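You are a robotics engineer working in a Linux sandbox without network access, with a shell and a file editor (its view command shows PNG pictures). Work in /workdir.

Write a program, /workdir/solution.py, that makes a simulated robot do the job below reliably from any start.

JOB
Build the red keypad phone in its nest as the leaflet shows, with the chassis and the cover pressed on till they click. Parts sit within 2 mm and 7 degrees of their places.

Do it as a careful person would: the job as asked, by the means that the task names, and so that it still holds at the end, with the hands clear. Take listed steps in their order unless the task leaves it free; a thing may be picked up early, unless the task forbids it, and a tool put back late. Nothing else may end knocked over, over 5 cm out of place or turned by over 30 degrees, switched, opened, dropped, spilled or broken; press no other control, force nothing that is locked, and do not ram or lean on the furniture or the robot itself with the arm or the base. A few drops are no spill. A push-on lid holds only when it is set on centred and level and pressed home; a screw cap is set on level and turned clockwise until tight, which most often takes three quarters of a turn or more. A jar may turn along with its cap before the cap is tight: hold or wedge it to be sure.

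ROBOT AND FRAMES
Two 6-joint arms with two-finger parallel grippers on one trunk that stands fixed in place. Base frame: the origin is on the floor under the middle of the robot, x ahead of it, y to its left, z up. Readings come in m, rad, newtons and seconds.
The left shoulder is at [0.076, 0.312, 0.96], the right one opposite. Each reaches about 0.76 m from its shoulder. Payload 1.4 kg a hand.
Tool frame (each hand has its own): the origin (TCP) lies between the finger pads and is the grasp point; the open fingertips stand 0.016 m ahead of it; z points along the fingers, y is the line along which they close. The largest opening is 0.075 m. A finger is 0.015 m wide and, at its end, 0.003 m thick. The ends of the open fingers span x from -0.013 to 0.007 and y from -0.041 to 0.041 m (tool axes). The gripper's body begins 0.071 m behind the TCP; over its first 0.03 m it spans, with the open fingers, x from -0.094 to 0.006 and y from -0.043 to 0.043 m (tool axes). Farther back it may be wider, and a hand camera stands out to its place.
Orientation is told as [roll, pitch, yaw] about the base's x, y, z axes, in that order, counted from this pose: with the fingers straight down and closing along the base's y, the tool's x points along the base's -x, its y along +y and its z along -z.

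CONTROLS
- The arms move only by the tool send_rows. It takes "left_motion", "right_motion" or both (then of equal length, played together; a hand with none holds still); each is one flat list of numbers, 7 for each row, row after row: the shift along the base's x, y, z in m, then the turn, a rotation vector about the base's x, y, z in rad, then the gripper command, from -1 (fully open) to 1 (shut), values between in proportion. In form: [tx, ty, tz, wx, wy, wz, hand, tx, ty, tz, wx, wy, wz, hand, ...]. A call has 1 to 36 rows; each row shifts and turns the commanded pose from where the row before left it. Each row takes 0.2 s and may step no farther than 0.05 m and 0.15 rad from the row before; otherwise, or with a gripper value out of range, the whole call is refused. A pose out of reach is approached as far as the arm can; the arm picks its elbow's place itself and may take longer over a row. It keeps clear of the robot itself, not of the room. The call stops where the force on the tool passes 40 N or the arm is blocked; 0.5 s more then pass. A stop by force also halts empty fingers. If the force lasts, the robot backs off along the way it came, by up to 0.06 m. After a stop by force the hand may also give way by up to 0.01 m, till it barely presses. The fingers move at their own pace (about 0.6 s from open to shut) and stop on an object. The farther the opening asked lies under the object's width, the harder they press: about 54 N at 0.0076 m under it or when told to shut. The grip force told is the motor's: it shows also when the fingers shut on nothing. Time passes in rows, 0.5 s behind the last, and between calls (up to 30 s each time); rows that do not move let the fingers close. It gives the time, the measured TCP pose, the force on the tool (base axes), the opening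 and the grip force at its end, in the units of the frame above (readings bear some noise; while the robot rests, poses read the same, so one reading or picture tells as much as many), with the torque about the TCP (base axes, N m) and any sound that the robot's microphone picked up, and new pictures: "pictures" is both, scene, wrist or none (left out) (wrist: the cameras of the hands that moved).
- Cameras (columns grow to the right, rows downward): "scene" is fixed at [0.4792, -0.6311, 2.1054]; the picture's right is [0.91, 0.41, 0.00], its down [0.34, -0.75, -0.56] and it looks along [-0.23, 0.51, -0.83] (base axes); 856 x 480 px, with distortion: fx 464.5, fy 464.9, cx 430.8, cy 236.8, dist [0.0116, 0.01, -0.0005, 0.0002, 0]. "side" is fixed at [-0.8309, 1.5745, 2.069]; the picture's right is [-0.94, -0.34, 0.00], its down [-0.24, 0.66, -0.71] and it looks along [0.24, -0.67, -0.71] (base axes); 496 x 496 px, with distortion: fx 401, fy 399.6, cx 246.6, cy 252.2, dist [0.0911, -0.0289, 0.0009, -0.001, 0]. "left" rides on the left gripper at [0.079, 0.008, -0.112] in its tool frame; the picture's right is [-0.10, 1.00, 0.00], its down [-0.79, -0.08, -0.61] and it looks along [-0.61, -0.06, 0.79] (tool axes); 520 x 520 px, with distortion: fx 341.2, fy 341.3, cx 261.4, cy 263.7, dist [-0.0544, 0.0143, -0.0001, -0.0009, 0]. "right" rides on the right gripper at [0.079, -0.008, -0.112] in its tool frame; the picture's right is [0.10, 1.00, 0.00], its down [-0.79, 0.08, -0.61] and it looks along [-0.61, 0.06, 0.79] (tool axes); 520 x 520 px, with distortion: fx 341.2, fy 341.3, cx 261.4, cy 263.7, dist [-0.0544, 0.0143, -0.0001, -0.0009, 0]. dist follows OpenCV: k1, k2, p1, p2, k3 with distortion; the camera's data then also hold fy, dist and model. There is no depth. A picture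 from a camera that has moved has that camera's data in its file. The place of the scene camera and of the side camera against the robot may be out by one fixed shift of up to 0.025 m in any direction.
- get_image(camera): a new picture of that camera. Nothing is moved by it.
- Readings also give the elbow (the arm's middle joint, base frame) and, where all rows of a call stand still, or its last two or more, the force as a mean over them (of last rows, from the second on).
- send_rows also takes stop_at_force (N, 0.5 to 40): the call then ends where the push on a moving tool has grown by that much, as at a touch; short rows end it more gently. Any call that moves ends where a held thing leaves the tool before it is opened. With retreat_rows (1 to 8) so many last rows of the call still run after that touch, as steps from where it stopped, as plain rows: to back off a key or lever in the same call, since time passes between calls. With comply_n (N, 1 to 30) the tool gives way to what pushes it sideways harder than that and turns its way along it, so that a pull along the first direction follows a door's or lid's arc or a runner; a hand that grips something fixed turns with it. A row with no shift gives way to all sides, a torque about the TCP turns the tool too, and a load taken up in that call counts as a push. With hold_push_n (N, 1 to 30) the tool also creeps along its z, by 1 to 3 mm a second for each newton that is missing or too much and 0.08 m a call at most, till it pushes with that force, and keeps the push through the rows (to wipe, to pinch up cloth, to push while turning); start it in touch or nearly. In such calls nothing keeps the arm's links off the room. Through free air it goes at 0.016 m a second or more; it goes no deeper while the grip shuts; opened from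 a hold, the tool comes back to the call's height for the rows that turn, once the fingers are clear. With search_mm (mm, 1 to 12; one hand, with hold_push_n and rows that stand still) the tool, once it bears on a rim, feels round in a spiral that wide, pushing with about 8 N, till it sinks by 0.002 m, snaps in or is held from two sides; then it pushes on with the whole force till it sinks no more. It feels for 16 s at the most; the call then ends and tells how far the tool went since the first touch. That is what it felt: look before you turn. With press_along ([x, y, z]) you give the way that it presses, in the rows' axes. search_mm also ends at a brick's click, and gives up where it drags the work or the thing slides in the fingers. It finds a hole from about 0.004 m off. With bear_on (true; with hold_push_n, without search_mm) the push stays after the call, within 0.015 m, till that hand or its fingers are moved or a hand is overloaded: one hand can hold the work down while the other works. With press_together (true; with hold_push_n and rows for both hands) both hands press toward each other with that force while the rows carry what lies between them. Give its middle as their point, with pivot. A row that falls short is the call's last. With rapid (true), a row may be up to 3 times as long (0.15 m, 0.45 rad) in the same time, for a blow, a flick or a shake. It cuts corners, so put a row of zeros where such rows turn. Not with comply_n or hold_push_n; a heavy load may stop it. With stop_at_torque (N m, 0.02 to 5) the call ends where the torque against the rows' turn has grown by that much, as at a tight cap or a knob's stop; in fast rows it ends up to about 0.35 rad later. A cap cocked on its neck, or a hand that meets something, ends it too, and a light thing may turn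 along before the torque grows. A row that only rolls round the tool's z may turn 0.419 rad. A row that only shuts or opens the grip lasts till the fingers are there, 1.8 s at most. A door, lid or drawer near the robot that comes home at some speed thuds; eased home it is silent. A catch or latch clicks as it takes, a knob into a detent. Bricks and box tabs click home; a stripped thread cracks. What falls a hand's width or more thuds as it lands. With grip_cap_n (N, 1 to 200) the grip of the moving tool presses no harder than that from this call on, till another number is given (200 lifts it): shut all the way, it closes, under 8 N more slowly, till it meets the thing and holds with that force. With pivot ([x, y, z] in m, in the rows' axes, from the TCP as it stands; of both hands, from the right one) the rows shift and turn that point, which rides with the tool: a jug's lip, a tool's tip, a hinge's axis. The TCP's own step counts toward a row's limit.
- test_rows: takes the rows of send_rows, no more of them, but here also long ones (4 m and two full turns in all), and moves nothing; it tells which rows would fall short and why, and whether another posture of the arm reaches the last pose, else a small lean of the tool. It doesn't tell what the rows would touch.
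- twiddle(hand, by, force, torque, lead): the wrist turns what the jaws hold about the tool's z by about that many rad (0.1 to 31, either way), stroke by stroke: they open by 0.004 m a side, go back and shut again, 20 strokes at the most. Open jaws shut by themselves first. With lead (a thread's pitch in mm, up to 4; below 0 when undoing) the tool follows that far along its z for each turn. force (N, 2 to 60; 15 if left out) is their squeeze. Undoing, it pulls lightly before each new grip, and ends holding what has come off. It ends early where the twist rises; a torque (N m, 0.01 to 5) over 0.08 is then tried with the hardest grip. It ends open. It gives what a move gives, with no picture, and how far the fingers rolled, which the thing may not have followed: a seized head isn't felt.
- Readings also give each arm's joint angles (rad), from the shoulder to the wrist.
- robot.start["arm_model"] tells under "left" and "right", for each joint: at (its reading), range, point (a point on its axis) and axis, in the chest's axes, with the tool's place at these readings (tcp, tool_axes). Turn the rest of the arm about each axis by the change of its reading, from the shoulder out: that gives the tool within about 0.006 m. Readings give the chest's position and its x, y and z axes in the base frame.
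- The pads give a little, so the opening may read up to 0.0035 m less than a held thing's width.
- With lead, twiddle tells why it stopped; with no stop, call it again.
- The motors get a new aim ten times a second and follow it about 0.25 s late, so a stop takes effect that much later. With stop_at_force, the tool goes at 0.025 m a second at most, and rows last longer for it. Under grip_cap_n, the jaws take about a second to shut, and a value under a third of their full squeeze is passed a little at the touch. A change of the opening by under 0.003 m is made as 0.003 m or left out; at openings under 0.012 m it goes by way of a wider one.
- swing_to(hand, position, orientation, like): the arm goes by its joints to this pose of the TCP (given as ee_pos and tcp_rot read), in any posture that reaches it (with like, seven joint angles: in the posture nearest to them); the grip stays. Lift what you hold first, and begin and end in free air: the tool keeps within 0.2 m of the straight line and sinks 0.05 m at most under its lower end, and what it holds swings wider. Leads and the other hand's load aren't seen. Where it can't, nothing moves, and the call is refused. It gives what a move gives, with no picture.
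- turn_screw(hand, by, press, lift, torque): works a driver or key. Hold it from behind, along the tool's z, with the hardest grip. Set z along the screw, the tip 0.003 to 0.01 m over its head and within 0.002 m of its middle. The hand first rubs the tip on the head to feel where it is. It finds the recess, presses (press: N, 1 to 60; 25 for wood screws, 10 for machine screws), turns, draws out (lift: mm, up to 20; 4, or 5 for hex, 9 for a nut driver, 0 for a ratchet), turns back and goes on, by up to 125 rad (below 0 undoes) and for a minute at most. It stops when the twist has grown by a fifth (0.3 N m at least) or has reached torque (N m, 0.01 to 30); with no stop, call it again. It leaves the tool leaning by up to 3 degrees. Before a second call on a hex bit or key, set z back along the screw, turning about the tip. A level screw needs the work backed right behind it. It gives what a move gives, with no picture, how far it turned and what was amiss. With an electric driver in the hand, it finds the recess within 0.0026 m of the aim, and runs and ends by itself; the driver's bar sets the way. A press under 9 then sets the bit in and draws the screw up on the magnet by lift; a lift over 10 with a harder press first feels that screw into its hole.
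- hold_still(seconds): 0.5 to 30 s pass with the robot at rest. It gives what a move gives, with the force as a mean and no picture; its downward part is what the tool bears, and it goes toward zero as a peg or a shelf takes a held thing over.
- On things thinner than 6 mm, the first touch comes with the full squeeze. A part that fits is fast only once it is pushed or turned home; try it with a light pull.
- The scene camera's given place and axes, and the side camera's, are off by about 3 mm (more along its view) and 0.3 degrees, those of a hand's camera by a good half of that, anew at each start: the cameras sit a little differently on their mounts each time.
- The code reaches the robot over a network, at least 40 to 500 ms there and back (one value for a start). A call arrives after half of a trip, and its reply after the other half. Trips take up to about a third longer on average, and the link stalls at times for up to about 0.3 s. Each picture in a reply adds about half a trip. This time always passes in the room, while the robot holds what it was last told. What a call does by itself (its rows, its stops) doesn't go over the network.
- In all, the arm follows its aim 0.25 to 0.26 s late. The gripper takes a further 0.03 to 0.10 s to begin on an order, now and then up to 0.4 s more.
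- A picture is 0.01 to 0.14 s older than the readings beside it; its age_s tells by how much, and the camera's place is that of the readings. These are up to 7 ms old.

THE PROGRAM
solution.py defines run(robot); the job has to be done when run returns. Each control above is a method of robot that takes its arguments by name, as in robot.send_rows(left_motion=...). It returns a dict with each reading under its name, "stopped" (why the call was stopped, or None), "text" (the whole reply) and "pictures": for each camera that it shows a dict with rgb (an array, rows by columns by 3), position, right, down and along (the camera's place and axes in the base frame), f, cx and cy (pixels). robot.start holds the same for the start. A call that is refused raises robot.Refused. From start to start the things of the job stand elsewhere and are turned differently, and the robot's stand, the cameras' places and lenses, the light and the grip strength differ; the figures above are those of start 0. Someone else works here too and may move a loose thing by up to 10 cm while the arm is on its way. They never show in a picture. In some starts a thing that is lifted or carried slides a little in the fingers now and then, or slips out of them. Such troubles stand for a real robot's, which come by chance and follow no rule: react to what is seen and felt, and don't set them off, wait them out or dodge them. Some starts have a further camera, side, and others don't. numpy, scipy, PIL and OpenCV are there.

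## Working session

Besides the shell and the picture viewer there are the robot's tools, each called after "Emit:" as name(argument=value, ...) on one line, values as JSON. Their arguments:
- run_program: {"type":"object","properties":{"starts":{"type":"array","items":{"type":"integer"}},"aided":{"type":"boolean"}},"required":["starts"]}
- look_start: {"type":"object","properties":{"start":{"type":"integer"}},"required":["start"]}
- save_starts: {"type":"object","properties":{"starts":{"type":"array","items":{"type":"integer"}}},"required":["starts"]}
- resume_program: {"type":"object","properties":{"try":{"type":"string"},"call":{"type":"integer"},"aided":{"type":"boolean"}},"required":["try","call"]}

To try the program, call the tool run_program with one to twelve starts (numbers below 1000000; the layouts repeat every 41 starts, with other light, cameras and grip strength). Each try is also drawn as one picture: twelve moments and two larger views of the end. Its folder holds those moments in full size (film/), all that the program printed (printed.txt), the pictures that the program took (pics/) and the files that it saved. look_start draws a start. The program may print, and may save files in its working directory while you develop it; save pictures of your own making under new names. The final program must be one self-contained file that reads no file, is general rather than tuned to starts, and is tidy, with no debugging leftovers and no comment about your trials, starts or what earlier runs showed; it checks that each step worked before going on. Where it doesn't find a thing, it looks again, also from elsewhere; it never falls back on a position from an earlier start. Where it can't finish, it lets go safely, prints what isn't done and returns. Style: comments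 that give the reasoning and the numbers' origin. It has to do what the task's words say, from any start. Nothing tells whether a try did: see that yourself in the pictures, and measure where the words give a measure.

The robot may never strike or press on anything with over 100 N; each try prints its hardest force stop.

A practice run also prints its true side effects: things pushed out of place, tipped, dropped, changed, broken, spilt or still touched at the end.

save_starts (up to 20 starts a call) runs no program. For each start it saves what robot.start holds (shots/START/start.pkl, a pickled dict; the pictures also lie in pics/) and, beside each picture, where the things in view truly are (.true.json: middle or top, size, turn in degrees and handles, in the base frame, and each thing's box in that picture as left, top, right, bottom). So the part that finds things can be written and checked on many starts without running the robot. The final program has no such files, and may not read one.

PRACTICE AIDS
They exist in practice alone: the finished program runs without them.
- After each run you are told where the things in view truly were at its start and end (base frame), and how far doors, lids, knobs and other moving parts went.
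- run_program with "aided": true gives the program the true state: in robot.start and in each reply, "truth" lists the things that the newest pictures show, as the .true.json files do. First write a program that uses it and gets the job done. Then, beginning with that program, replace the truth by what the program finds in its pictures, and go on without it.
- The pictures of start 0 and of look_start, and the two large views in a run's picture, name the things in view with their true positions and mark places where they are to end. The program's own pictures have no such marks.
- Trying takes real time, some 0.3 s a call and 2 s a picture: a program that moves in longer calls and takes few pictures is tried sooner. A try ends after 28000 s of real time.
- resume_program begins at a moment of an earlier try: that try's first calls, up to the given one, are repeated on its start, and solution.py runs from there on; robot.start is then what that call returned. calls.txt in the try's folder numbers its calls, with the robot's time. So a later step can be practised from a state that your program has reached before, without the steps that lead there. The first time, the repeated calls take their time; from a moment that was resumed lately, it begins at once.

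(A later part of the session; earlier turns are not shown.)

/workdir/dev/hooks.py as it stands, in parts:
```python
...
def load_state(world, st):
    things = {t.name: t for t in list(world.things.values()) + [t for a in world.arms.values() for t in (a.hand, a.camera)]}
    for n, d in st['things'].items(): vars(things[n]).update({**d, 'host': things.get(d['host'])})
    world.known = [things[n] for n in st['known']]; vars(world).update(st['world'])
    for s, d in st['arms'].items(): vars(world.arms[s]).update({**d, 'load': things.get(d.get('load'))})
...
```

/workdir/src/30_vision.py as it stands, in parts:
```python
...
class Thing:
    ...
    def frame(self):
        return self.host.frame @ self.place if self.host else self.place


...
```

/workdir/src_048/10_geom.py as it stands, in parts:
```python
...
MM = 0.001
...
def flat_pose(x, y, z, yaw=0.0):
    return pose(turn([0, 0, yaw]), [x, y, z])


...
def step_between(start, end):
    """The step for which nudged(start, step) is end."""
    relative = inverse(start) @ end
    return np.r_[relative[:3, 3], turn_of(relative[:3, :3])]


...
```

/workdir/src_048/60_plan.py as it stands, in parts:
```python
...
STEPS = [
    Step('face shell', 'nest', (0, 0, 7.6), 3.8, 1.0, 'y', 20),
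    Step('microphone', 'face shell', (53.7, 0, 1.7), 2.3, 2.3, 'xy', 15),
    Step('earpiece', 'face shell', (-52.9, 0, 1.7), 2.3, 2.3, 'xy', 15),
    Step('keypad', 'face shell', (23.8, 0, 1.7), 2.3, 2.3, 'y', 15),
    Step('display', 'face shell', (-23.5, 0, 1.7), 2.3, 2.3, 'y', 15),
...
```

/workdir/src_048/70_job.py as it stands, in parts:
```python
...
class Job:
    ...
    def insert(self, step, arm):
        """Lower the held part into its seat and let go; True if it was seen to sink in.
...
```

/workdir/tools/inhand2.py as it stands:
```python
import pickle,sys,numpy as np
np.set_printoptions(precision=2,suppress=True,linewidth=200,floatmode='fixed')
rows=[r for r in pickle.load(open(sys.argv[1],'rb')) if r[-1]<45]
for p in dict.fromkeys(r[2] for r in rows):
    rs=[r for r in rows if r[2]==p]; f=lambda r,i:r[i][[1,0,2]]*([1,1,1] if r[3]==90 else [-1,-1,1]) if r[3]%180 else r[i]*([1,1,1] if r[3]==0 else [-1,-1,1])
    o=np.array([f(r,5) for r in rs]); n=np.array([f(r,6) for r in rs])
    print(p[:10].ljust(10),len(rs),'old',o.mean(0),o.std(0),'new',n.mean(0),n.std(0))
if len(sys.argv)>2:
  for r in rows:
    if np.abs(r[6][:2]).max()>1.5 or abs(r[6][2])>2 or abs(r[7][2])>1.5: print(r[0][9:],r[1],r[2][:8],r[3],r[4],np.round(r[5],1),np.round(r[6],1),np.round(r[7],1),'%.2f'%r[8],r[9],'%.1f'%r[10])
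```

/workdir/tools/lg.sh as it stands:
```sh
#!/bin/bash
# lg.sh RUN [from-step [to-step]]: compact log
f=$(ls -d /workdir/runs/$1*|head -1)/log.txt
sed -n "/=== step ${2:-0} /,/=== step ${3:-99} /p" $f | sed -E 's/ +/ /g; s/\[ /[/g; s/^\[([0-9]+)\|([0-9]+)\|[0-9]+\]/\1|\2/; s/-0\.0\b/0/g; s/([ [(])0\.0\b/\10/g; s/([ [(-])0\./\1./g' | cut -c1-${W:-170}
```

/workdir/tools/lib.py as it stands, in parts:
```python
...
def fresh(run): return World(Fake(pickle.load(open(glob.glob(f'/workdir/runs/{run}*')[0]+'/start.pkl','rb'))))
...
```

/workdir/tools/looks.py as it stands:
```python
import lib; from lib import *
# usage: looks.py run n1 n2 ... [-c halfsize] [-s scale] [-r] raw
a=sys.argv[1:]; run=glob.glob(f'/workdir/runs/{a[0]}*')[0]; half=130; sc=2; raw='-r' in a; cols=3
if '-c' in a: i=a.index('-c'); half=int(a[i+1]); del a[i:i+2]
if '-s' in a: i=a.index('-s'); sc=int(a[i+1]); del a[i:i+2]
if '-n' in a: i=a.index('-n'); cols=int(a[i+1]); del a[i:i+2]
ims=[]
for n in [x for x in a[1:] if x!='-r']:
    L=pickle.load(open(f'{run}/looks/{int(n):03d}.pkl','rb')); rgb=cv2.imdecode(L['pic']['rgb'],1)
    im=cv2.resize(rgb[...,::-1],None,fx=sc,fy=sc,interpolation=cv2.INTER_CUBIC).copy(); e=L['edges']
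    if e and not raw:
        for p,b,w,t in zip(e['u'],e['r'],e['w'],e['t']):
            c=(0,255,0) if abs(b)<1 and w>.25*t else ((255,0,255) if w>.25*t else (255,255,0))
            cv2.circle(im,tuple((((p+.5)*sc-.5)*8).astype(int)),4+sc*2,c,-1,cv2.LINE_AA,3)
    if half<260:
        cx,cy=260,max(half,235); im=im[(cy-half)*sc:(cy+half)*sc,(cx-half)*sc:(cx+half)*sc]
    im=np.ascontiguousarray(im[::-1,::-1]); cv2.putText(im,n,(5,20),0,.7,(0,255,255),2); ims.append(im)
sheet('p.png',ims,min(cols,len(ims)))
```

```bash
cd /workdir && python tools/inhand2.py /tmp/a.pkl 1 | tail -n +16 | grep -v 'face she' | cut -c1-150; python - <<'E'
import pickle,numpy as np
np.set_printoptions(precision=1,suppress=True,linewidth=200,floatmode='fixed')
rows=[r for r in pickle.load(open('/tmp/a.pkl','rb')) if r[-1]<45]
for p in ('vibration motor','loudspeaker','small battery','test card','aerial','torch lamp'):
    print(p)
    seen={}
    for r in rows:
        if r[2]==p: seen.setdefault((r[0][9:],r[9],r[3]),[]).append(r)
    for k,rs in seen.items(): print('   ',k,np.mean([r[6] for r in rs],0),'slid',np.mean([r[7][[0,2,4]] for r in rs],0),'rise %.1f'%rs[0][10], 'sh %.2f'%np.mean([r[8] for r in rs]))
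E
```

```text
129 111 chassis 180 over [1.60 0.30 1.90] [-0.00  0.20 -0.50] [ 0.10 -0.00 -2.50 -0.00 -0.30 -0.30] 0.73 110 0.0
129 112 chassis 180 hover [1.70 0.30 2.00] [ 0.70  0.00 -0.20] [ 0.20 -0.10 -2.40 -0.20 -0.40 -0.20] 0.75 110 0.0
129 113 chassis 180 down [1.20 0.70 0.80] [-0.20  0.50 -1.30] [ 0.30 -0.10 -2.40 -0.20 -2.60 -0.30] 0.73 110 0.0
129 114 chassis 180 hover [1.70 0.30 1.60] [ 0.10  0.10 -0.40] [ 0.30 -0.10 -2.40 -0.20 -3.50 -0.30] 0.71 110 0.0
129 115 chassis 180 down [1.40 0.20 0.80] [-0.00 -0.10 -1.10] [ 0.40 -0.10 -2.30 -0.30 -3.10 -0.30] 0.73 110 0.0
129 116 chassis 180 hover [1.70 0.20 0.80] [ 0.30  0.00 -1.20] [ 0.30 -0.10 -2.40 -0.20 -3.00 -0.30] 0.75 110 0.0
129 117 chassis 180 down [ 0.90 -0.00  0.70] [-0.60 -0.20 -1.20] [ 0.40 -0.10 -2.30  0.00 -3.60 -0.30] 0.74 110 0.0
129 118 chassis 180 hover [ 1.10 -0.10  1.00] [-0.30 -0.30 -0.90] [ 0.30 -0.10 -2.30 -0.10 -3.50 -0.40] 0.74 110 0.0
129 119 chassis 180 hover [1.00 0.00 0.90] [-0.50 -0.10 -1.10] [ 0.30 -0.10 -2.30 -0.00 -3.50 -0.40] 0.76 110 0.0
129 120 chassis 180 down [1.70 0.70 0.70] [ 0.20  0.50 -1.10] [ 0.30 -0.10 -2.20 -0.10 -3.50 -0.40] 0.73 110 0.0
129 121 chassis 180 hover [1.40 0.50 1.40] [-0.10  0.30 -0.50] [ 0.40 -0.10 -2.20 -0.00 -3.80 -0.40] 0.73 110 0.0
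129 122 chassis 180 down [1.50 0.60 0.80] [ 0.10  0.40 -0.90] [ 0.30 -0.10 -2.10 -0.10 -3.40 -0.40] 0.75 110 0.0
129 123 chassis 180 hover [ 1.00 -0.20  1.00] [-0.40 -0.40 -0.90] [ 0.30 -0.10 -2.20 -0.10 -3.40 -0.40] 0.73 110 0.0
129 124 chassis 180 down [1.60 0.60 0.70] [ 0.20  0.40 -1.10] [ 0.30 -0.10 -2.20 -0.10 -3.40 -0.40] 0.73 110 0.0
129 151 torch la 180 down [-2.10 -0.30 -1.10] [-1.70 -0.30 -0.90] [ 0.00  0.00 -0.30 -0.00  0.80 -0.00] 0.29 148 0.0
129 167 aerial 180 over [0.70 0.40 1.60] [-0.30  0.40  0.10] [ 0.20  0.00 -1.70 -0.20  1.60 -0.30] 0.60 166 0.0
129 168 aerial 180 hover [0.60 0.20 2.40] [-0.40  0.20  0.80] [ 0.20 -0.00 -1.70 -0.00  1.30 -0.10] 0.60 166 0.0
129 169 aerial 180 hover [ 1.00 -0.30  2.60] [-0.10 -0.30  0.90] [ 0.20  0.00 -1.70 -0.10  1.30 -0.10] 0.60 166 0.0
129 170 aerial 180 hover [0.50 0.10 1.60] [-0.60  0.10 -0.10] [ 0.20 -0.00 -1.70 -0.00  1.50 -0.10] 0.60 166 0.0
129 171 aerial 180 down [1.10 0.00 1.70] [0.00 0.00 0.10] [ 0.20  0.00 -1.60 -0.10  2.50 -0.20] 0.73 166 0.0
129 180 loudspea 180 down [-2.40 -0.10 -2.00] [-2.00 -0.10 -1.20] [ 0.00 -0.00  0.20 -0.10  1.20 -0.20] 0.57 177 1.0
132 106 vibratio 180 down [-2.20 -0.00 -1.30] [-1.90 -0.00 -0.90] [-0.00 -0.00  0.30  0.20  2.00  0.20] 0.94 103 0.7
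132 145 loudspea 180 hover [-2.10  0.00 -0.70] [-1.70  0.10 -0.20] [-0.00 -0.00  0.20 -0.30  0.50 -0.60] 0.63 143 0.3
132 146 loudspea 180 down [-1.90  0.60 -0.40] [-1.50  0.60  0.10] [-0.00 -0.00  0.30 -0.40  0.90 -0.70] 0.75 143 0.3
133 188 test car 90 hover [-0.40 -4.20  2.60] [-0.40 -4.90  3.10] [-0.00 -0.00 -0.20  0.70 -0.00 -0.20] 0.99 186 0.1
133 189 test car 90 hover [ 0.00 -4.60  2.10] [ 0.10 -5.30  2.50] [ 0.00 -0.00 -0.20  0.80  0.00 -0.00] 1.00 186 0.1
133 221 small ba 180 hover [-2.00  0.20 -1.20] [-2.00  0.20 -1.30] [ 0.00 -0.00 -0.00  0.20  0.10 -0.30] 0.82 219 1.0
133 222 small ba 180 down [-1.80 -0.10 -1.10] [-1.70 -0.10 -1.10] [-0.00 -0.00  0.10  0.40 -0.60 -0.50] 0.93 219 1.0
134 68 chassis 180 over [3.10 0.20 3.00] [ 0.60  0.10 -0.60] [ 0.10  0.00 -3.70  0.60  0.00 -0.10] 0.74 67 0.0
134 69 chassis 180 hover [ 2.70 -0.10  3.30] [ 0.30 -0.10 -0.00] [ 0.20  0.00 -3.50  0.50 -0.90 -0.10] 0.73 67 0.0
134 70 chassis 180 down [ 3.30 -0.20  2.70] [ 0.70 -0.00 -0.80] [ 0.20  0.00 -3.70  0.60 -2.60 -0.10] 0.75 67 0.0
134 71 chassis 180 hover [2.80 0.20 3.10] [ 0.00  0.10 -0.30] [ 0.30  0.00 -3.70  0.90 -5.00 -0.20] 0.72 67 0.0
134 72 chassis 180 down [2.70 0.50 2.50] [-0.30  0.50 -0.90] [ 0.40 -0.00 -3.80  0.60 -7.40 -0.30] 0.73 67 0.0
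134 73 chassis 180 hover [ 2.50 -0.20  2.50] [-0.60 -0.30 -0.70] [ 0.40 -0.00 -3.80  0.60 -9.20 -0.30] 0.74 67 0.0
134 74 chassis 180 down [3.10 0.20 2.00] [-0.70  0.30 -1.10] [  0.40  -0.00  -4.00   0.50 -11.30  -0.40] 0.68 67 0.0
134 75 chassis 180 hover [ 3.00 -0.40  1.80] [-0.10 -0.50 -1.30] [  0.40  -0.00  -3.80   0.70 -10.10  -0.30] 0.74 67 0.0
134 76 chassis 180 down [ 3.50 -0.40  1.90] [-0.40 -0.40 -1.20] [  0.40  -0.00  -4.10   0.30 -12.30  -0.20] 0.70 67 0.0
134 77 chassis 180 hover [ 2.50 -0.20  1.80] [-0.90 -0.20 -1.40] [  0.40   0.00  -4.00   0.80 -12.10  -0.50] 0.70 67 0.0
134 78 chassis 180 hover [2.60 0.40 1.70] [-0.90  0.40 -1.50] [  0.40  -0.00  -4.00   0.70 -12.10  -0.50] 0.72 67 0.0
134 79 chassis 180 down [2.20 0.30 1.90] [-1.30  0.30 -1.20] [  0.30  -0.10  -4.00   0.30 -13.40  -0.50] 0.66 67 0.0
134 80 chassis 180 hover [ 2.20 -0.10  1.50] [-1.50 -0.10 -1.60] [  0.40   0.00  -4.20   0.90 -13.80  -0.50] 0.71 67 0.0
134 81 chassis 180 hover [2.30 0.40 1.50] [-1.30  0.50 -1.70] [  0.30   0.00  -4.20   0.50 -13.80  -0.20] 0.68 67 0.0
134 82 chassis 180 down [2.40 0.10 1.30] [-1.80 -0.00 -1.70] [  0.30  -0.00  -4.30   0.60 -15.70  -0.40] 0.67 67 0.0
134 180 loudspea 180 over [-2.70  0.20 -1.30] [-2.00  0.20 -0.30] [-0.00 -0.00  0.10 -0.10 -0.40 -0.20] 0.46 179 0.0
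134 182 loudspea 180 down [-2.50  0.30 -1.30] [-1.80  0.30 -0.30] [-0.00 -0.00  0.30 -0.40  1.10 -0.60] 0.65 179 0.0
134 190 test car 180 hover [1.30 0.20 1.40] [-0.10  0.10 -0.60] [ 0.30 -0.20 -2.00  1.20  1.20  1.00] 0.86 188 0.2
134 191 test car 180 hover [1.20 0.20 1.30] [-0.10  0.10 -0.60] [ 0.30 -0.20 -1.90  0.70  2.60 -0.00] 0.87 188 0.2
134 192 test car 180 hover [ 1.10 -0.30  1.60] [-0.50 -0.40 -0.50] [ 0.30 -0.20 -2.10  0.90  1.10  0.60] 0.92 188 0.2
138 91 torch la 180 over [-2.20 -0.00 -0.90] [-1.60 -0.00 -0.20] [-0.00  0.00  0.10 -0.30 -0.30  0.00] 0.54 90 0.0
138 93 torch la 180 down [-2.10 -0.30 -1.10] [-1.60 -0.30 -0.60] [-0.00  0.00 -0.00 -0.40 -0.90  0.10] 0.75 90 0.0
141 90 vibratio 180 hover [-2.40 -0.00 -0.70] [-2.20 -0.00 -0.30] [-0.00 -0.00  0.20  0.10  1.70 -0.40] 0.85 82 0.4
141 91 vibratio 180 down [-2.30  0.20 -1.30] [-2.00  0.20 -0.90] [-0.00 -0.00  0.20  0.00  1.90 -0.30] 0.88 82 0.4
141 93 vibratio 180 down [-2.50  0.40 -1.20] [-2.30  0.40 -0.80] [ 0.00 -0.00  0.10  0.10  1.60 -0.30] 0.95 82 0.4
141 94 vibratio 180 hover [-2.00 -0.60 -1.60] [-1.70 -0.50 -1.10] [-0.00 -0.00  0.20 -0.20  1.60 -0.50] 0.92 82 0.4
141 95 vibratio 180 down [-2.10  0.30 -1.20] [-1.70  0.30 -0.70] [-0.00 -0.00  0.30  0.10  2.00 -0.30] 0.90 82 0.4
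141 125 aerial 180 down [-1.80  0.40 -1.50] [-2.00  0.40 -1.70] [-0.00  0.00  0.00 -0.10  0.00 -0.10] 0.46 122 0.7
141 132 loudspea 180 over [-1.90  0.70 -0.70] [-1.70  0.70 -0.10] [-0.00 -0.00  0.60 -0.00  2.40  0.10] 0.63 131 0.1
142 82 chassis 180 over [ 1.90 -0.50  0.00] [ 1.90 -0.60 -0.10] [-0.10  0.00 -0.20 -0.40 -0.20 -0.10] 0.71 81 0.0
142 125 camera 90 hover [ 0.40  2.50 -1.10] [ 0.40 -0.30  2.00] [0.00 0.10 1.40 0.10 0.00 0.00] 0.60 121 0.7
142 129 camera 90 hover [ 0.30  1.80 -1.10] [ 0.30 -1.20 -1.30] [-0.00 -0.20 -2.00  2.20  0.00 -0.00] 0.21 121 0.7
144 38 keypad 0 over [-8.70 -0.20  0.90] [-9.00 -0.20  1.30] [-0.00 -0.00 -0.00 -0.30  0.20 -0.20] 0.95 37 0.5
144 130 camera 90 over [-0.20  2.10 -2.80] [-0.20  1.50 -2.10] [-0.00  0.10  0.60 -0.80 -0.00  0.00] 0.35 129 0.0
144 131 camera 90 hover [-0.80  1.20 -2.50] [-0.80  1.00 -2.30] [ 0.00  0.00  0.00  0.20  0.00 -0.00] 0.47 129 0.0
144 168 test car 90 hover [-0.20 -1.20  0.70] [-0.20 -2.50  1.90] [ 0.00 -0.00 -0.10  2.60 -0.10  0.00] 1.00 166 0.0
144 169 test car 90 hover [-0.50 -1.40  0.30] [-0.50 -2.50  1.50] [ 0.00 -0.00 -0.20  2.30 -0.00 -0.10] 0.99 166 0.0
144 170 test car 90 hover [-0.40 -0.80  0.80] [-0.40 -2.00  2.10] [ 0.00 -0.00 -0.10  2.50  0.10 -0.20] 1.00 166 0.0
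vibration motor
    ('129', 139, 180) [-0.8  0.3 -1.5] slid [0.0 0.1 1.3] rise 0.1 sh 0.97
    ('132', 103, 180) [-1.4 -0.1 -0.7] slid [-0.0  0.3  2.3] rise 0.7 sh 0.92
    ('133', 116, 0) [-0.1 -0.0 -1.2] slid [-0.1 -0.6 -1.0] rise 0.3 sh 0.88
    ('134', 130, 180) [-0.3  0.1 -0.2] slid [ 0.0 -0.2  2.3] rise 0.3 sh 0.87
    ('137', 75, 180) [-0.5  0.2 -0.8] slid [0.0 0.1 1.9] rise 0.2 sh 0.87
    ('138', 78, 180) [-0.3 -0.3 -0.4] slid [-0.0  0.1  1.4] rise 0.0 sh 0.94
    ('141', 82, 180) [-1.1  0.1 -0.8] slid [-0.0  0.2  1.8] rise 0.4 sh 0.90
    ('142', 96, 180) [-0.3  0.1 -0.3] slid [-0.0  0.3  2.3] rise 0.0 sh 0.95
    ('144', 88, 0) [ 0.0 -0.3 -0.5] slid [-0.0 -0.0 -1.7] rise 1.2 sh 0.63
loudspeaker
    ('129', 177, 180) [-1.5 -0.2 -1.3] slid [-0.0  0.1  0.9] rise 1.0 sh 0.53
    ('132', 143, 180) [-1.5  0.4 -0.2] slid [-0.0  0.2  0.2] rise 0.3 sh 0.66
    ('133', 174, 0) [-0.2  0.1 -0.3] slid [ 0.0  0.0 -0.1] rise 0.3 sh 0.93
    ('134', 179, 180) [-1.7  0.2 -0.3] slid [-0.0  0.2  0.2] rise 0.0 sh 0.56
    ('137', 117, 180) [-0.6 -0.0  0.6] slid [0.0 0.0 0.2] rise 0.1 sh 0.57
    ('138', 117, 180) [-0.8 -0.4  0.1] slid [-0.0  0.0  0.7] rise 0.3 sh 0.72
    ('141', 131, 180) [-1.3  0.6 -0.2] slid [-0.0  0.4  1.4] rise 0.1 sh 0.58
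    ('142', 150, 180) [-1.2 -0.0 -0.2] slid [-0.0  0.1  0.4] rise 0.8 sh 0.59
    ('144', 156, 0) [ 0.2 -0.1  0.2] slid [ 0.0  0.2 -0.6] rise 0.0 sh 0.88
small battery
    ('129', 204, 180) [-1.0  0.4 -0.8] slid [0.0 0.1 0.1] rise 0.6 sh 0.87
    ('132', 173, 180) [-0.9  0.1  0.0] slid [0.0 0.1 0.4] rise 0.8 sh 0.86
    ('133', 219, 180) [-1.7  0.2 -0.9] slid [0.0 0.0 0.0] rise 1.0 sh 0.90
    ('134', 202, 180) [-0.6 -0.0  0.1] slid [ 0.0 -0.0  1.5] rise 0.1 sh 0.82
    ('137', 135, 180) [-0.7  0.3 -0.1] slid [ 0.0 -0.1  1.2] rise 1.0 sh 0.81
    ('138', 140, 180) [-0.4 -0.4 -0.2] slid [ 0.0  0.1 -0.1] rise 2.6 sh 0.93
    ('141', 149, 180) [-0.6  0.4 -0.5] slid [0.0 0.1 0.3] rise 0.1 sh 0.85
    ('142', 174, 180) [-0.6 -0.2 -0.1] slid [ 0.0 -0.0  0.6] rise 2.6 sh 0.81
    ('144', 176, 180) [-1.1  0.2 -0.7] slid [0.0 0.0 0.3] rise 0.0 sh 0.85
test card
    ('129', 189, 180) [1.1 0.1 1.6] slid [0.0 0.2 0.3] rise 0.0 sh 0.94
    ('132', 159, 180) [-0.3  0.2  0.8] slid [0.0 0.2 3.1] rise 0.0 sh 0.93
    ('133', 186, 90) [-0.2 -5.1  2.8] slid [-0.0 -0.2 -0.0] rise 0.1 sh 0.99
    ('134', 188, 180) [-0.2 -0.1 -0.6] slid [ 0.3 -2.0  1.6] rise 0.2 sh 0.88
    ('137', 126, 180) [-0.2 -0.1  0.9] slid [ 0.0 -0.0  2.2] rise 0.0 sh 0.96
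    ('138', 128, 180) [-0.3  0.0  0.3] slid [ 0.0 -0.0  0.9] rise 0.5 sh 0.98
    ('141', 140, 180) [-0.4 -0.2  0.5] slid [ 0.0 -0.0  1.4] rise 0.0 sh 0.94
    ('142', 159, 180) [-0.3 -0.3  0.6] slid [0.0 0.0 2.7] rise 1.8 sh 0.93
    ('144', 166, 90) [-0.4 -2.3  1.9] slid [ 0.0 -0.1 -0.0] rise 0.0 sh 1.00
aerial
    ('129', 166, 180) [-0.3  0.1  0.4] slid [ 0.2 -1.7  1.6] rise 0.0 sh 0.63
    ('132', 134, 180) [-0.2  0.2  0.5] slid [0.0 0.0 0.3] rise 0.0 sh 0.68
    ('133', 156, 90) [-0.6 -0.2 -0.1] slid [-0.0  0.1 -0.1] rise 0.1 sh 0.99
    ('134', 166, 180) [-0.6  0.3  0.9] slid [ 0.0 -0.0  0.0] rise 0.9 sh 0.61
    ('137', 108, 180) [-0.1 -0.1  0.5] slid [-0.0 -0.0  0.1] rise 0.8 sh 0.58
    ('138', 108, 180) [-0.3  0.2  0.1] slid [ 0.0 -0.1  0.1] rise 0.1 sh 0.61
    ('141', 122, 180) [-1.6  0.3 -1.4] slid [ 0.0 -0.1 -0.0] rise 0.7 sh 0.56
    ('142', 138, 180) [-0.2 -0.2 -0.1] slid [ 0.0  0.0 -0.0] rise 0.0 sh 0.60
    ('144', 138, 180) [-0.5  0.1  0.7] slid [ 0.0 -0.1  0.0] rise 0.6 sh 0.59
torch lamp
    ('129', 148, 180) [-1.3 -0.1 -0.4] slid [ 0.0 -0.0  0.2] rise 0.0 sh 0.38
    ('132', 112, 90) [-0.1 -0.4 -0.1] slid [-0.0 -0.3 -0.2] rise 0.0 sh 0.89
    ('133', 131, 0) [-0.1 -0.0 -0.2] slid [-0.0 -0.2 -1.0] rise 0.0 sh 0.68
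    ('134', 148, 90) [-0.4  0.7 -0.6] slid [-0.0 -0.0 -0.1] rise 0.0 sh 0.78
    ('137', 90, 90) [0.0 0.1 0.7] slid [ 0.0 -0.1  0.1] rise 0.0 sh 0.61
    ('138', 90, 180) [-1.4 -0.1 -0.2] slid [-0.0  0.1 -0.7] rise 0.0 sh 0.66
    ('141', 101, 90) [-0.5 -0.1  0.4] slid [-0.0  0.1 -0.2] rise 0.2 sh 0.91
    ('142', 108, 180) [-1.0  0.1 -0.5] slid [-0.0  0.1  0.2] rise 0.0 sh 0.76
    ('144', 112, 0) [-0.7 -0.2  1.4] slid [-0.0 -0.0 -0.4] rise 0.4 sh 0.62
```

```bash
cd /workdir && cat tools/zoom.py; python tools/zoom.py 50 048_start134:179:loudspeaker 048_start134:180:loudspeaker 048_start134:182:loudspeaker "048_start141:86:vibration motor" "048_start141:91:vibration motor" "048_start141:93:vibration motor"; W=190 tools/lg.sh 048_start141 7 8 | grep -v 'head pan' | head -40
```

```text
import sys; sys.path.insert(0,'/workdir/tools')
from lib import *
# zoom.py run:look:part ...  raw crops round the part's seat, with the flat model's top rim in a second row
ims=[];ims2=[];half=int(sys.argv[1]); sc=260//(2*half)
for a in sys.argv[2:]:
    run,n,p=a.split(':'); W,arm,v,L=look_at(run,int(n)); step=[s for s in STEPS if s.part.startswith(p)][0]; part=W[step.part]
    seat=W[step.host].frame@flat_pose(*np.array(step.seat)*MM); cam=inverse(arm.camera.frame)
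    c=v.pixels(apply(cam@seat,[[0,0,.004]]))[0].astype(int); pad=np.pad(v.rgb[...,::-1],((99,99),(99,99),(0,0)))
    im=cv2.resize(pad[c[1]+99-half:c[1]+99+half,c[0]+99-half:c[0]+99+half],None,fx=sc,fy=sc,interpolation=cv2.INTER_CUBIC); im2=im.copy()
    for u in v.pixels(apply(cam@seat,part.shape.points[part.shape.trust>.5])): cv2.circle(im2,tuple((((u-c+half+.5)*sc-.5)*8).astype(int)),8,(0,255,0),-1,cv2.LINE_AA,3)
    im,im2=(np.ascontiguousarray(i[::-1,::-1]) for i in (im,im2)); cv2.putText(im,run[-3:]+':'+n,(3,14),0,.5,(0,255,255),1); ims.append(im); ims2.append(im2)
k=6; out=[]
for i in range(0,len(ims),k):
    for src in (ims,ims2): out+=src[i:i+k]+[ims[0]*0]*(k-len(src[i:i+k]))
sheet('p.png',out,k)
303|78 === step 7 vibration motor
304|78 grip right 180 5 direct
305|79 pick [-10.6 -.3 28.4] (.99 125) .88
306|80 pick [-.4 1.2 8.1] (1 129) .87
320|81 pick [1.2 -.1 -.6] (.99 128) .87
321|82 held [-1.2 0 .2 .1 .5 .6] slant 0 (.95 83) opening -.80 14.20 T[500 -242 10 y-89 t0]
322|83 over [-1.3 1.7 21.7 .7 3.1 -.6] slid [-.3 0 0 .1 3.1 -.4] (.96 85) T[386 28 41 y-90 t1]
327|84 hover [-.1 -.5 4.6 .3 -1.4 .1] slid [-.1 -.1 0 .3 1.7 -.4] (.91 79) T[384 27 24 y-90 t4]
337|85 down [-.7 -1.3 1.5 -.1 .1 .4] slid [-.1 0 0 .1 1.5 -.3] (.99 87) T[383 28 21 y-89 t2]
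347|86 hover [.8 .7 4.1 -.1 -.2 -.2] slid [-.1 0 0 .1 1.3 -.3] (.93 83) T[385 26 23 y-90 t2]
357|87 down [.4 .7 1.4 .3 .9 0] slid [-.2 0 0 .1 2.0 -.3] (.82 60) T[385 27 21 y-90 t2]
372|88 hover [-.4 -.6 5.0 .1 .2 -.1] slid [-.2 0 0 .1 2.0 -.4] (.89 76) T[384 27 24 y-90 t2]
384|89 down [-1.1 .5 1.4 .3 -.4 .1] slid [-.1 -.1 0 .3 1.5 -.3] (.86 70) T[385 28 21 y-90 t2]
393|90 hover [0 -.3 3.9 -.3 .3 -.2] slid [-.1 0 0 .1 1.7 -.3] (.85 67) T[384 26 23 y-90 t2]
406|91 down [.3 .9 1.3 0 .4 -.2] slid [-.2 0 0 .1 2.1 -.3] (.88 65) T[385 26 21 y-90 t2]
418|92 hover [-.2 -.4 4.0 0 -.5 0] slid [-.2 0 0 0 1.9 -.5] (.82 68) T[384 27 23 y-90 t3]
429|93 down [-1.0 0 1.4 .2 -.1 .3] slid [-.1 0 0 .2 1.7 -.2] (.93 79) T[384 27 21 y-90 t2]
438|94 hover [-.5 .1 6.0 -.1 .2 -.4] slid [-.2 0 0 0 1.7 -.5] (.92 81) T[385 27 26 y-90 t2]
449|95 down [.6 1.0 1.4 .3 .7 .1] slid [-.2 0 0 .1 2.2 -.3] (.88 68) T[385 26 21 y-90 t2]
454|97 rest [-.2 -.1 -.1 -.2 -2.4 -.2] lift .05 [8.5 5.6 5.2 7.2 7.0] .72 T[384 27 19 y-90 t0]
454|97 === step 8 torch lamp
```

View /workdir/view/p.png

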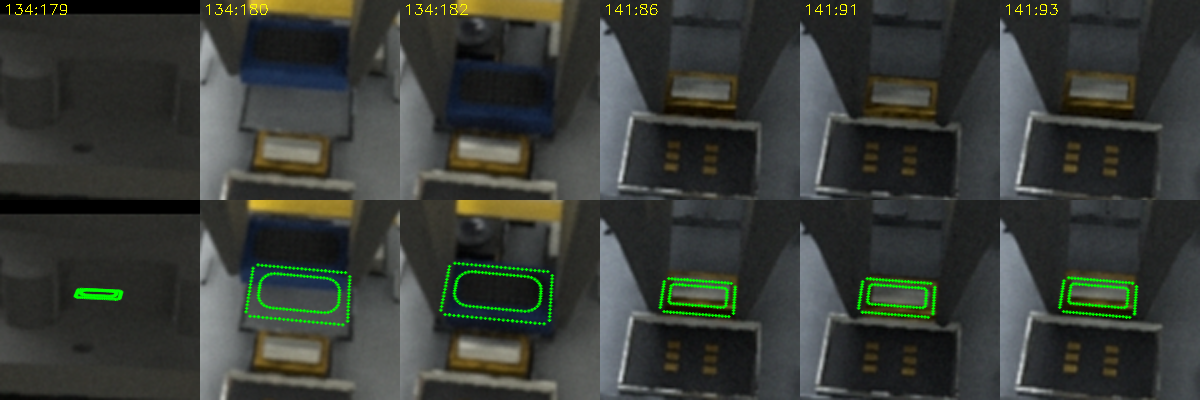

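```bash
cd /workdir && cat > tools/inhand3.py <<'E'
import sys; sys.path.insert(0,'/workdir/tools')
from lib import *
rows=[r for r in pickle.load(open(sys.argv[1],'rb')) if r[-1]<45]
np.set_printoptions(precision=1,floatmode='fixed')
# bias of the tool's assumed seat: true final place against the seat that the program believed in
fin={}
for run in dict.fromkeys(r[0] for r in rows):
    W=fresh(run)
    for i,s in enumerate(STEPS):
        try: ck=pickle.load(open(f'/workdir/runs/{run}/check{i+1}.pkl','rb'))
        except: continue
        load_state(W,ck['state']); t=ck['dev']['truth'].get(s.part)
        if not t or t.get('tilt',0)>0: continue
        seat=W[s.host].frame@flat_pose(*np.array(s.seat)*MM); c=np.array(t['centre'])*1e3
        nx=W['nest'].frame[:2,3]*1e3; tn=np.round((nx-[384,10.3])/50)*50+[384,10.3]; dn=c[:2]-tn; host=step_between(W['nest'].frame,seat)/MM
        fin[run,s.part]=np.r_[-dn[1]-host[0],dn[0]-host[1]], (step_between(seat,W[s.part].frame)/MM)[:2], (step_between(W['nest'].frame,W[s.host].frame)/MM)[:2]
for s in STEPS:
    v=[x for k,x in fin.items() if k[1]==s.part]
    print(s.part[:10].ljust(10),'true final',np.mean([x[0] for x in v],0),np.std([x[0] for x in v],0),'est final',np.mean([x[1] for x in v],0),'host',np.mean([x[2] for x in v],0),' x:',np.array([x[0][0] for x in v]))
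E
python tools/inhand3.py /tmp/a.pkl
```

```text
face shell true final [ 0.2 -0.0] [0.3 0.0] est final [-0.1  0.1] host [0.0 0.0]  x: [ 0.3  0.3  0.3  0.3  0.3  0.3  0.3  0.3 -0.7  0.3  0.3  0.3]
microphone true final [0.4 0.1] [0.4 0.3] est final [-0.1  0.0] host [0.0 0.1]  x: [ 1.4  0.7  0.4  0.0  0.3  0.4  0.0  0.2 -0.1]
earpiece   true final [0.2 0.2] [0.3 0.4] est final [0.0 0.1] host [0.0 0.1]  x: [-0.1  0.4  0.0  0.6  0.2 -0.2 -0.0  0.6  0.7  0.2 -0.4]
keypad     true final [ 0.3 -0.0] [0.5 0.5] est final [ 0.0 -0.0] host [-0.1 -0.0]  x: [ 0.5  1.1 -0.6  0.0 -0.2  0.0  0.2  0.8  0.2  0.3  0.9]
display    true final [0.1 0.1] [0.3 0.5] est final [-0.1  0.0] host [-0.0 -0.1]  x: [ 0.6  0.0  0.3  0.3  0.4 -0.5  0.3  0.1 -0.2 -0.2  0.1]
main board true final [ 0.5 -0.1] [0.5 0.4] est final [ 0.3 -0.2] host [-0.1 -0.1]  x: [ 1.3 -0.5  0.0  0.1  0.9  0.2  1.0  0.8  0.1  1.0  0.8]
chassis    true final [-0.0 -0.4] [0.7 0.4] est final [0.0 0.0] host [0.0 0.1]  x: [ 0.3  0.6 -1.1  1.0 -1.1  0.9 -0.1 -0.4 -0.5]
vibration  true final [ 0.7 -0.2] [0.5 0.4] est final [-0.3  0.0] host [-0.0  0.3]  x: [ 0.1  1.1  1.0  0.8  0.8 -0.1  1.5 -0.1  0.9]
torch lamp true final [ 0.5 -0.1] [0.5 0.4] est final [ 0.1 -0.1] host [0.3 0.1]  x: [ 0.6  0.6  1.1  0.4  0.4 -0.5  1.1 -0.2  0.9]
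camera     true final [0.3 0.1] [0.4 0.4] est final [ 0.1 -0.1] host [ 0.6 -0.1]  x: [ 0.5  0.7  0.7  0.2  0.0 -0.7  0.6  0.1]
aerial     true final [0.7 0.0] [0.4 0.5] est final [0.3 0.0] host [0.1 0.0]  x: [0.0 0.8 0.5 1.5 0.4 0.7 1.1 0.5 0.8]
loudspeake true final [ 0.4 -0.4] [0.5 0.5] est final [-0.4 -0.1] host [0.2 0.1]  x: [-0.0  0.9 -0.3  0.7  0.9  0.8  0.7 -0.2  0.4]
test card  true final [0.0 0.1] [0.2 0.4] est final [-0.3 -0.2] host [0.3 0.0]  x: [ 0.2  0.0  0.2 -0.1 -0.3 -0.0 -0.2  0.4]
small batt true final [0.0 0.2] [0.3 0.3] est final [-0.5  0.1] host [0.2 0.1]  x: [ 0.2  0.0  0.2  0.4 -0.0 -0.8  0.2 -0.1]
battery co true final [ 0.4 -0.3] [0.6 0.4] est final [-0.0  0.0] host [0.0 0.2]  x: [ 1.2  0.3  0.0  1.1 -0.2  0.1 -0.3  0.9]
```

```bash
cd /workdir && W=200 tools/lg.sh 048_start133 12 13 | grep -v 'head pan\|  at \| at \[' | head -30; W=200 tools/lg.sh 048_start144 12 13 | grep -v 'head pan\| at \[' | head -20; python tools/looks.py 048_start133 182 183 184 185 186 188 -c 70 -s 4
```

```text
851|180 === step 12 test card
853|180 grip right 90 25 direct
854|181 pick [-1.7 -4.4 31.4] (.91 131) .96
855|182 pick [3.8 1.0 -1.5] (.82 103) .76
862|183 pick [-4.0 .9 -2.1] (.84 96) .75
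868|184 pick [-1.4 -.3 -1.5] (.71 100) .77
871|185 pick [-.2 -.5 -.6] (.72 100) .77
872|186 held [-.1 1.1 1.0 1.1 -.6 .5] slant .28 (1 50) opening -.90 14.80 T[598 -236 10 y-91 t4]
876|188 hover [.4 -.8 6.7 1.1 -.6 .2] [1.1 -.3 -.1] slid [0 -.3 0 .1 -1.1 .7] T[487 61 26 y-89 t3]
894|189 hover [-.2 -.2 8.2 0 0 -.4] [.2 .2 1.5] slid [0 -.3 0 .2 -1.1 .3] T[488 62 28 y-90 t3]
898|191 rest [-.3 3.9 .3 4.1 -.5 -.9] lift 1.17 [9.2 8.7 6.5 9.1 5.2] .82 T[488 62 22 y-90 t4]
923|193 ramp [-1 0] left [.3 -.6 .4] T[488 62 22 y-90 t4]
937|195 rest [0 3.6 .4 4.2 -.6 -1.3] lift 1.32 [8.5 8.5 6.3 8.3 3.8] .80 T[487 62 22 y-91 t4]
952|197 ramp [1 0] right [-.4 .9 .4] T[487 62 22 y-91 t4]
963|199 rest [-.3 3.4 .4 4.3 -.3 -.4] lift 1.22 [9.2 8.0 7.0 9.0 5.3] .81 T[487 62 22 y-91 t4]
980|201 ramp [-1 0] left [.1 .1 0] T[487 62 22 y-91 t4]
992|203 rest [-.3 3.2 .5 4.8 -.6 -1.2] lift 1.54 [9.2 9.3 8.9 9.4 5.3] .82 T[488 62 22 y-91 t4]
1006|205 ramp [1 0] right [-.4 -.1 .3] T[487 63 22 y-90 t4]
1016|207 rest [-.5 2.7 .4 4.0 -.1 .3] lift 1.20 [9.2 8.5 6.5 8.9 5.9] .83 T[487 63 22 y-89 t4]
1026|209 ramp [-1 0] left [-.4 -.6 -.2] T[487 63 22 y-89 t4]
1039|211 rest [-.4 2.7 .4 4.0 -.3 .3] lift 1.18 [9.5 7.6 6.8 9.1 5.6] .81 T[487 62 22 y-89 t4]
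1048|213 ramp [-1 0] left [.7 -.8 .2] T[487 62 22 y-89 t4]
1061|215 rest [-.1 1.7 .4 4.1 -.6 -1.8] lift 1.29 [9.0 7.9 6.1 8.5 7.1] .81 T[486 62 22 y-92 t4]
1061|215 === step 13 small battery
679|162 === step 12 test card
681|162 grip right 90 15 direct
682|163 pick [3.2 -3.4 27.9] (.93 135) .95
683|164 pick [-.7 .4 .6] (.93 141) .93
696|165 pick [.8 1.0 -.2] (.94 140) .91
697|166 held [.1 2.0 1.0 2.1 .1 -.3] slant .57 (1 61) opening -.80 10.20 T[578 -196 10 y-81 t1]
701|168 hover [.3 -.5 4.8 2.4 0 .3] [1.1 -.3 -1.4] slid [0 -.1 0 2.4 -.1 .1] T[434 62 26 y-88 t2]
730|169 hover [-1.1 -.7 7.4 -.4 .1 .1] [.6 1.1 1.3] slid [0 -.2 0 1.9 -.1 0] T[434 63 28 y-89 t4]
744|170 hover [0 -.2 7.0 .3 .2 0] [.2 -.1 .9] slid [0 -.2 0 2.2 0 -.1] T[434 62 28 y-89 t4]
748|172 rest [0 -.2 -.1 -.4 -1.0 -.1] lift .06 [9.4 8.8 8.5 8.9 8.2] .94 T[434 62 22 y-89 t0]
748|172 === step 13 small battery
```

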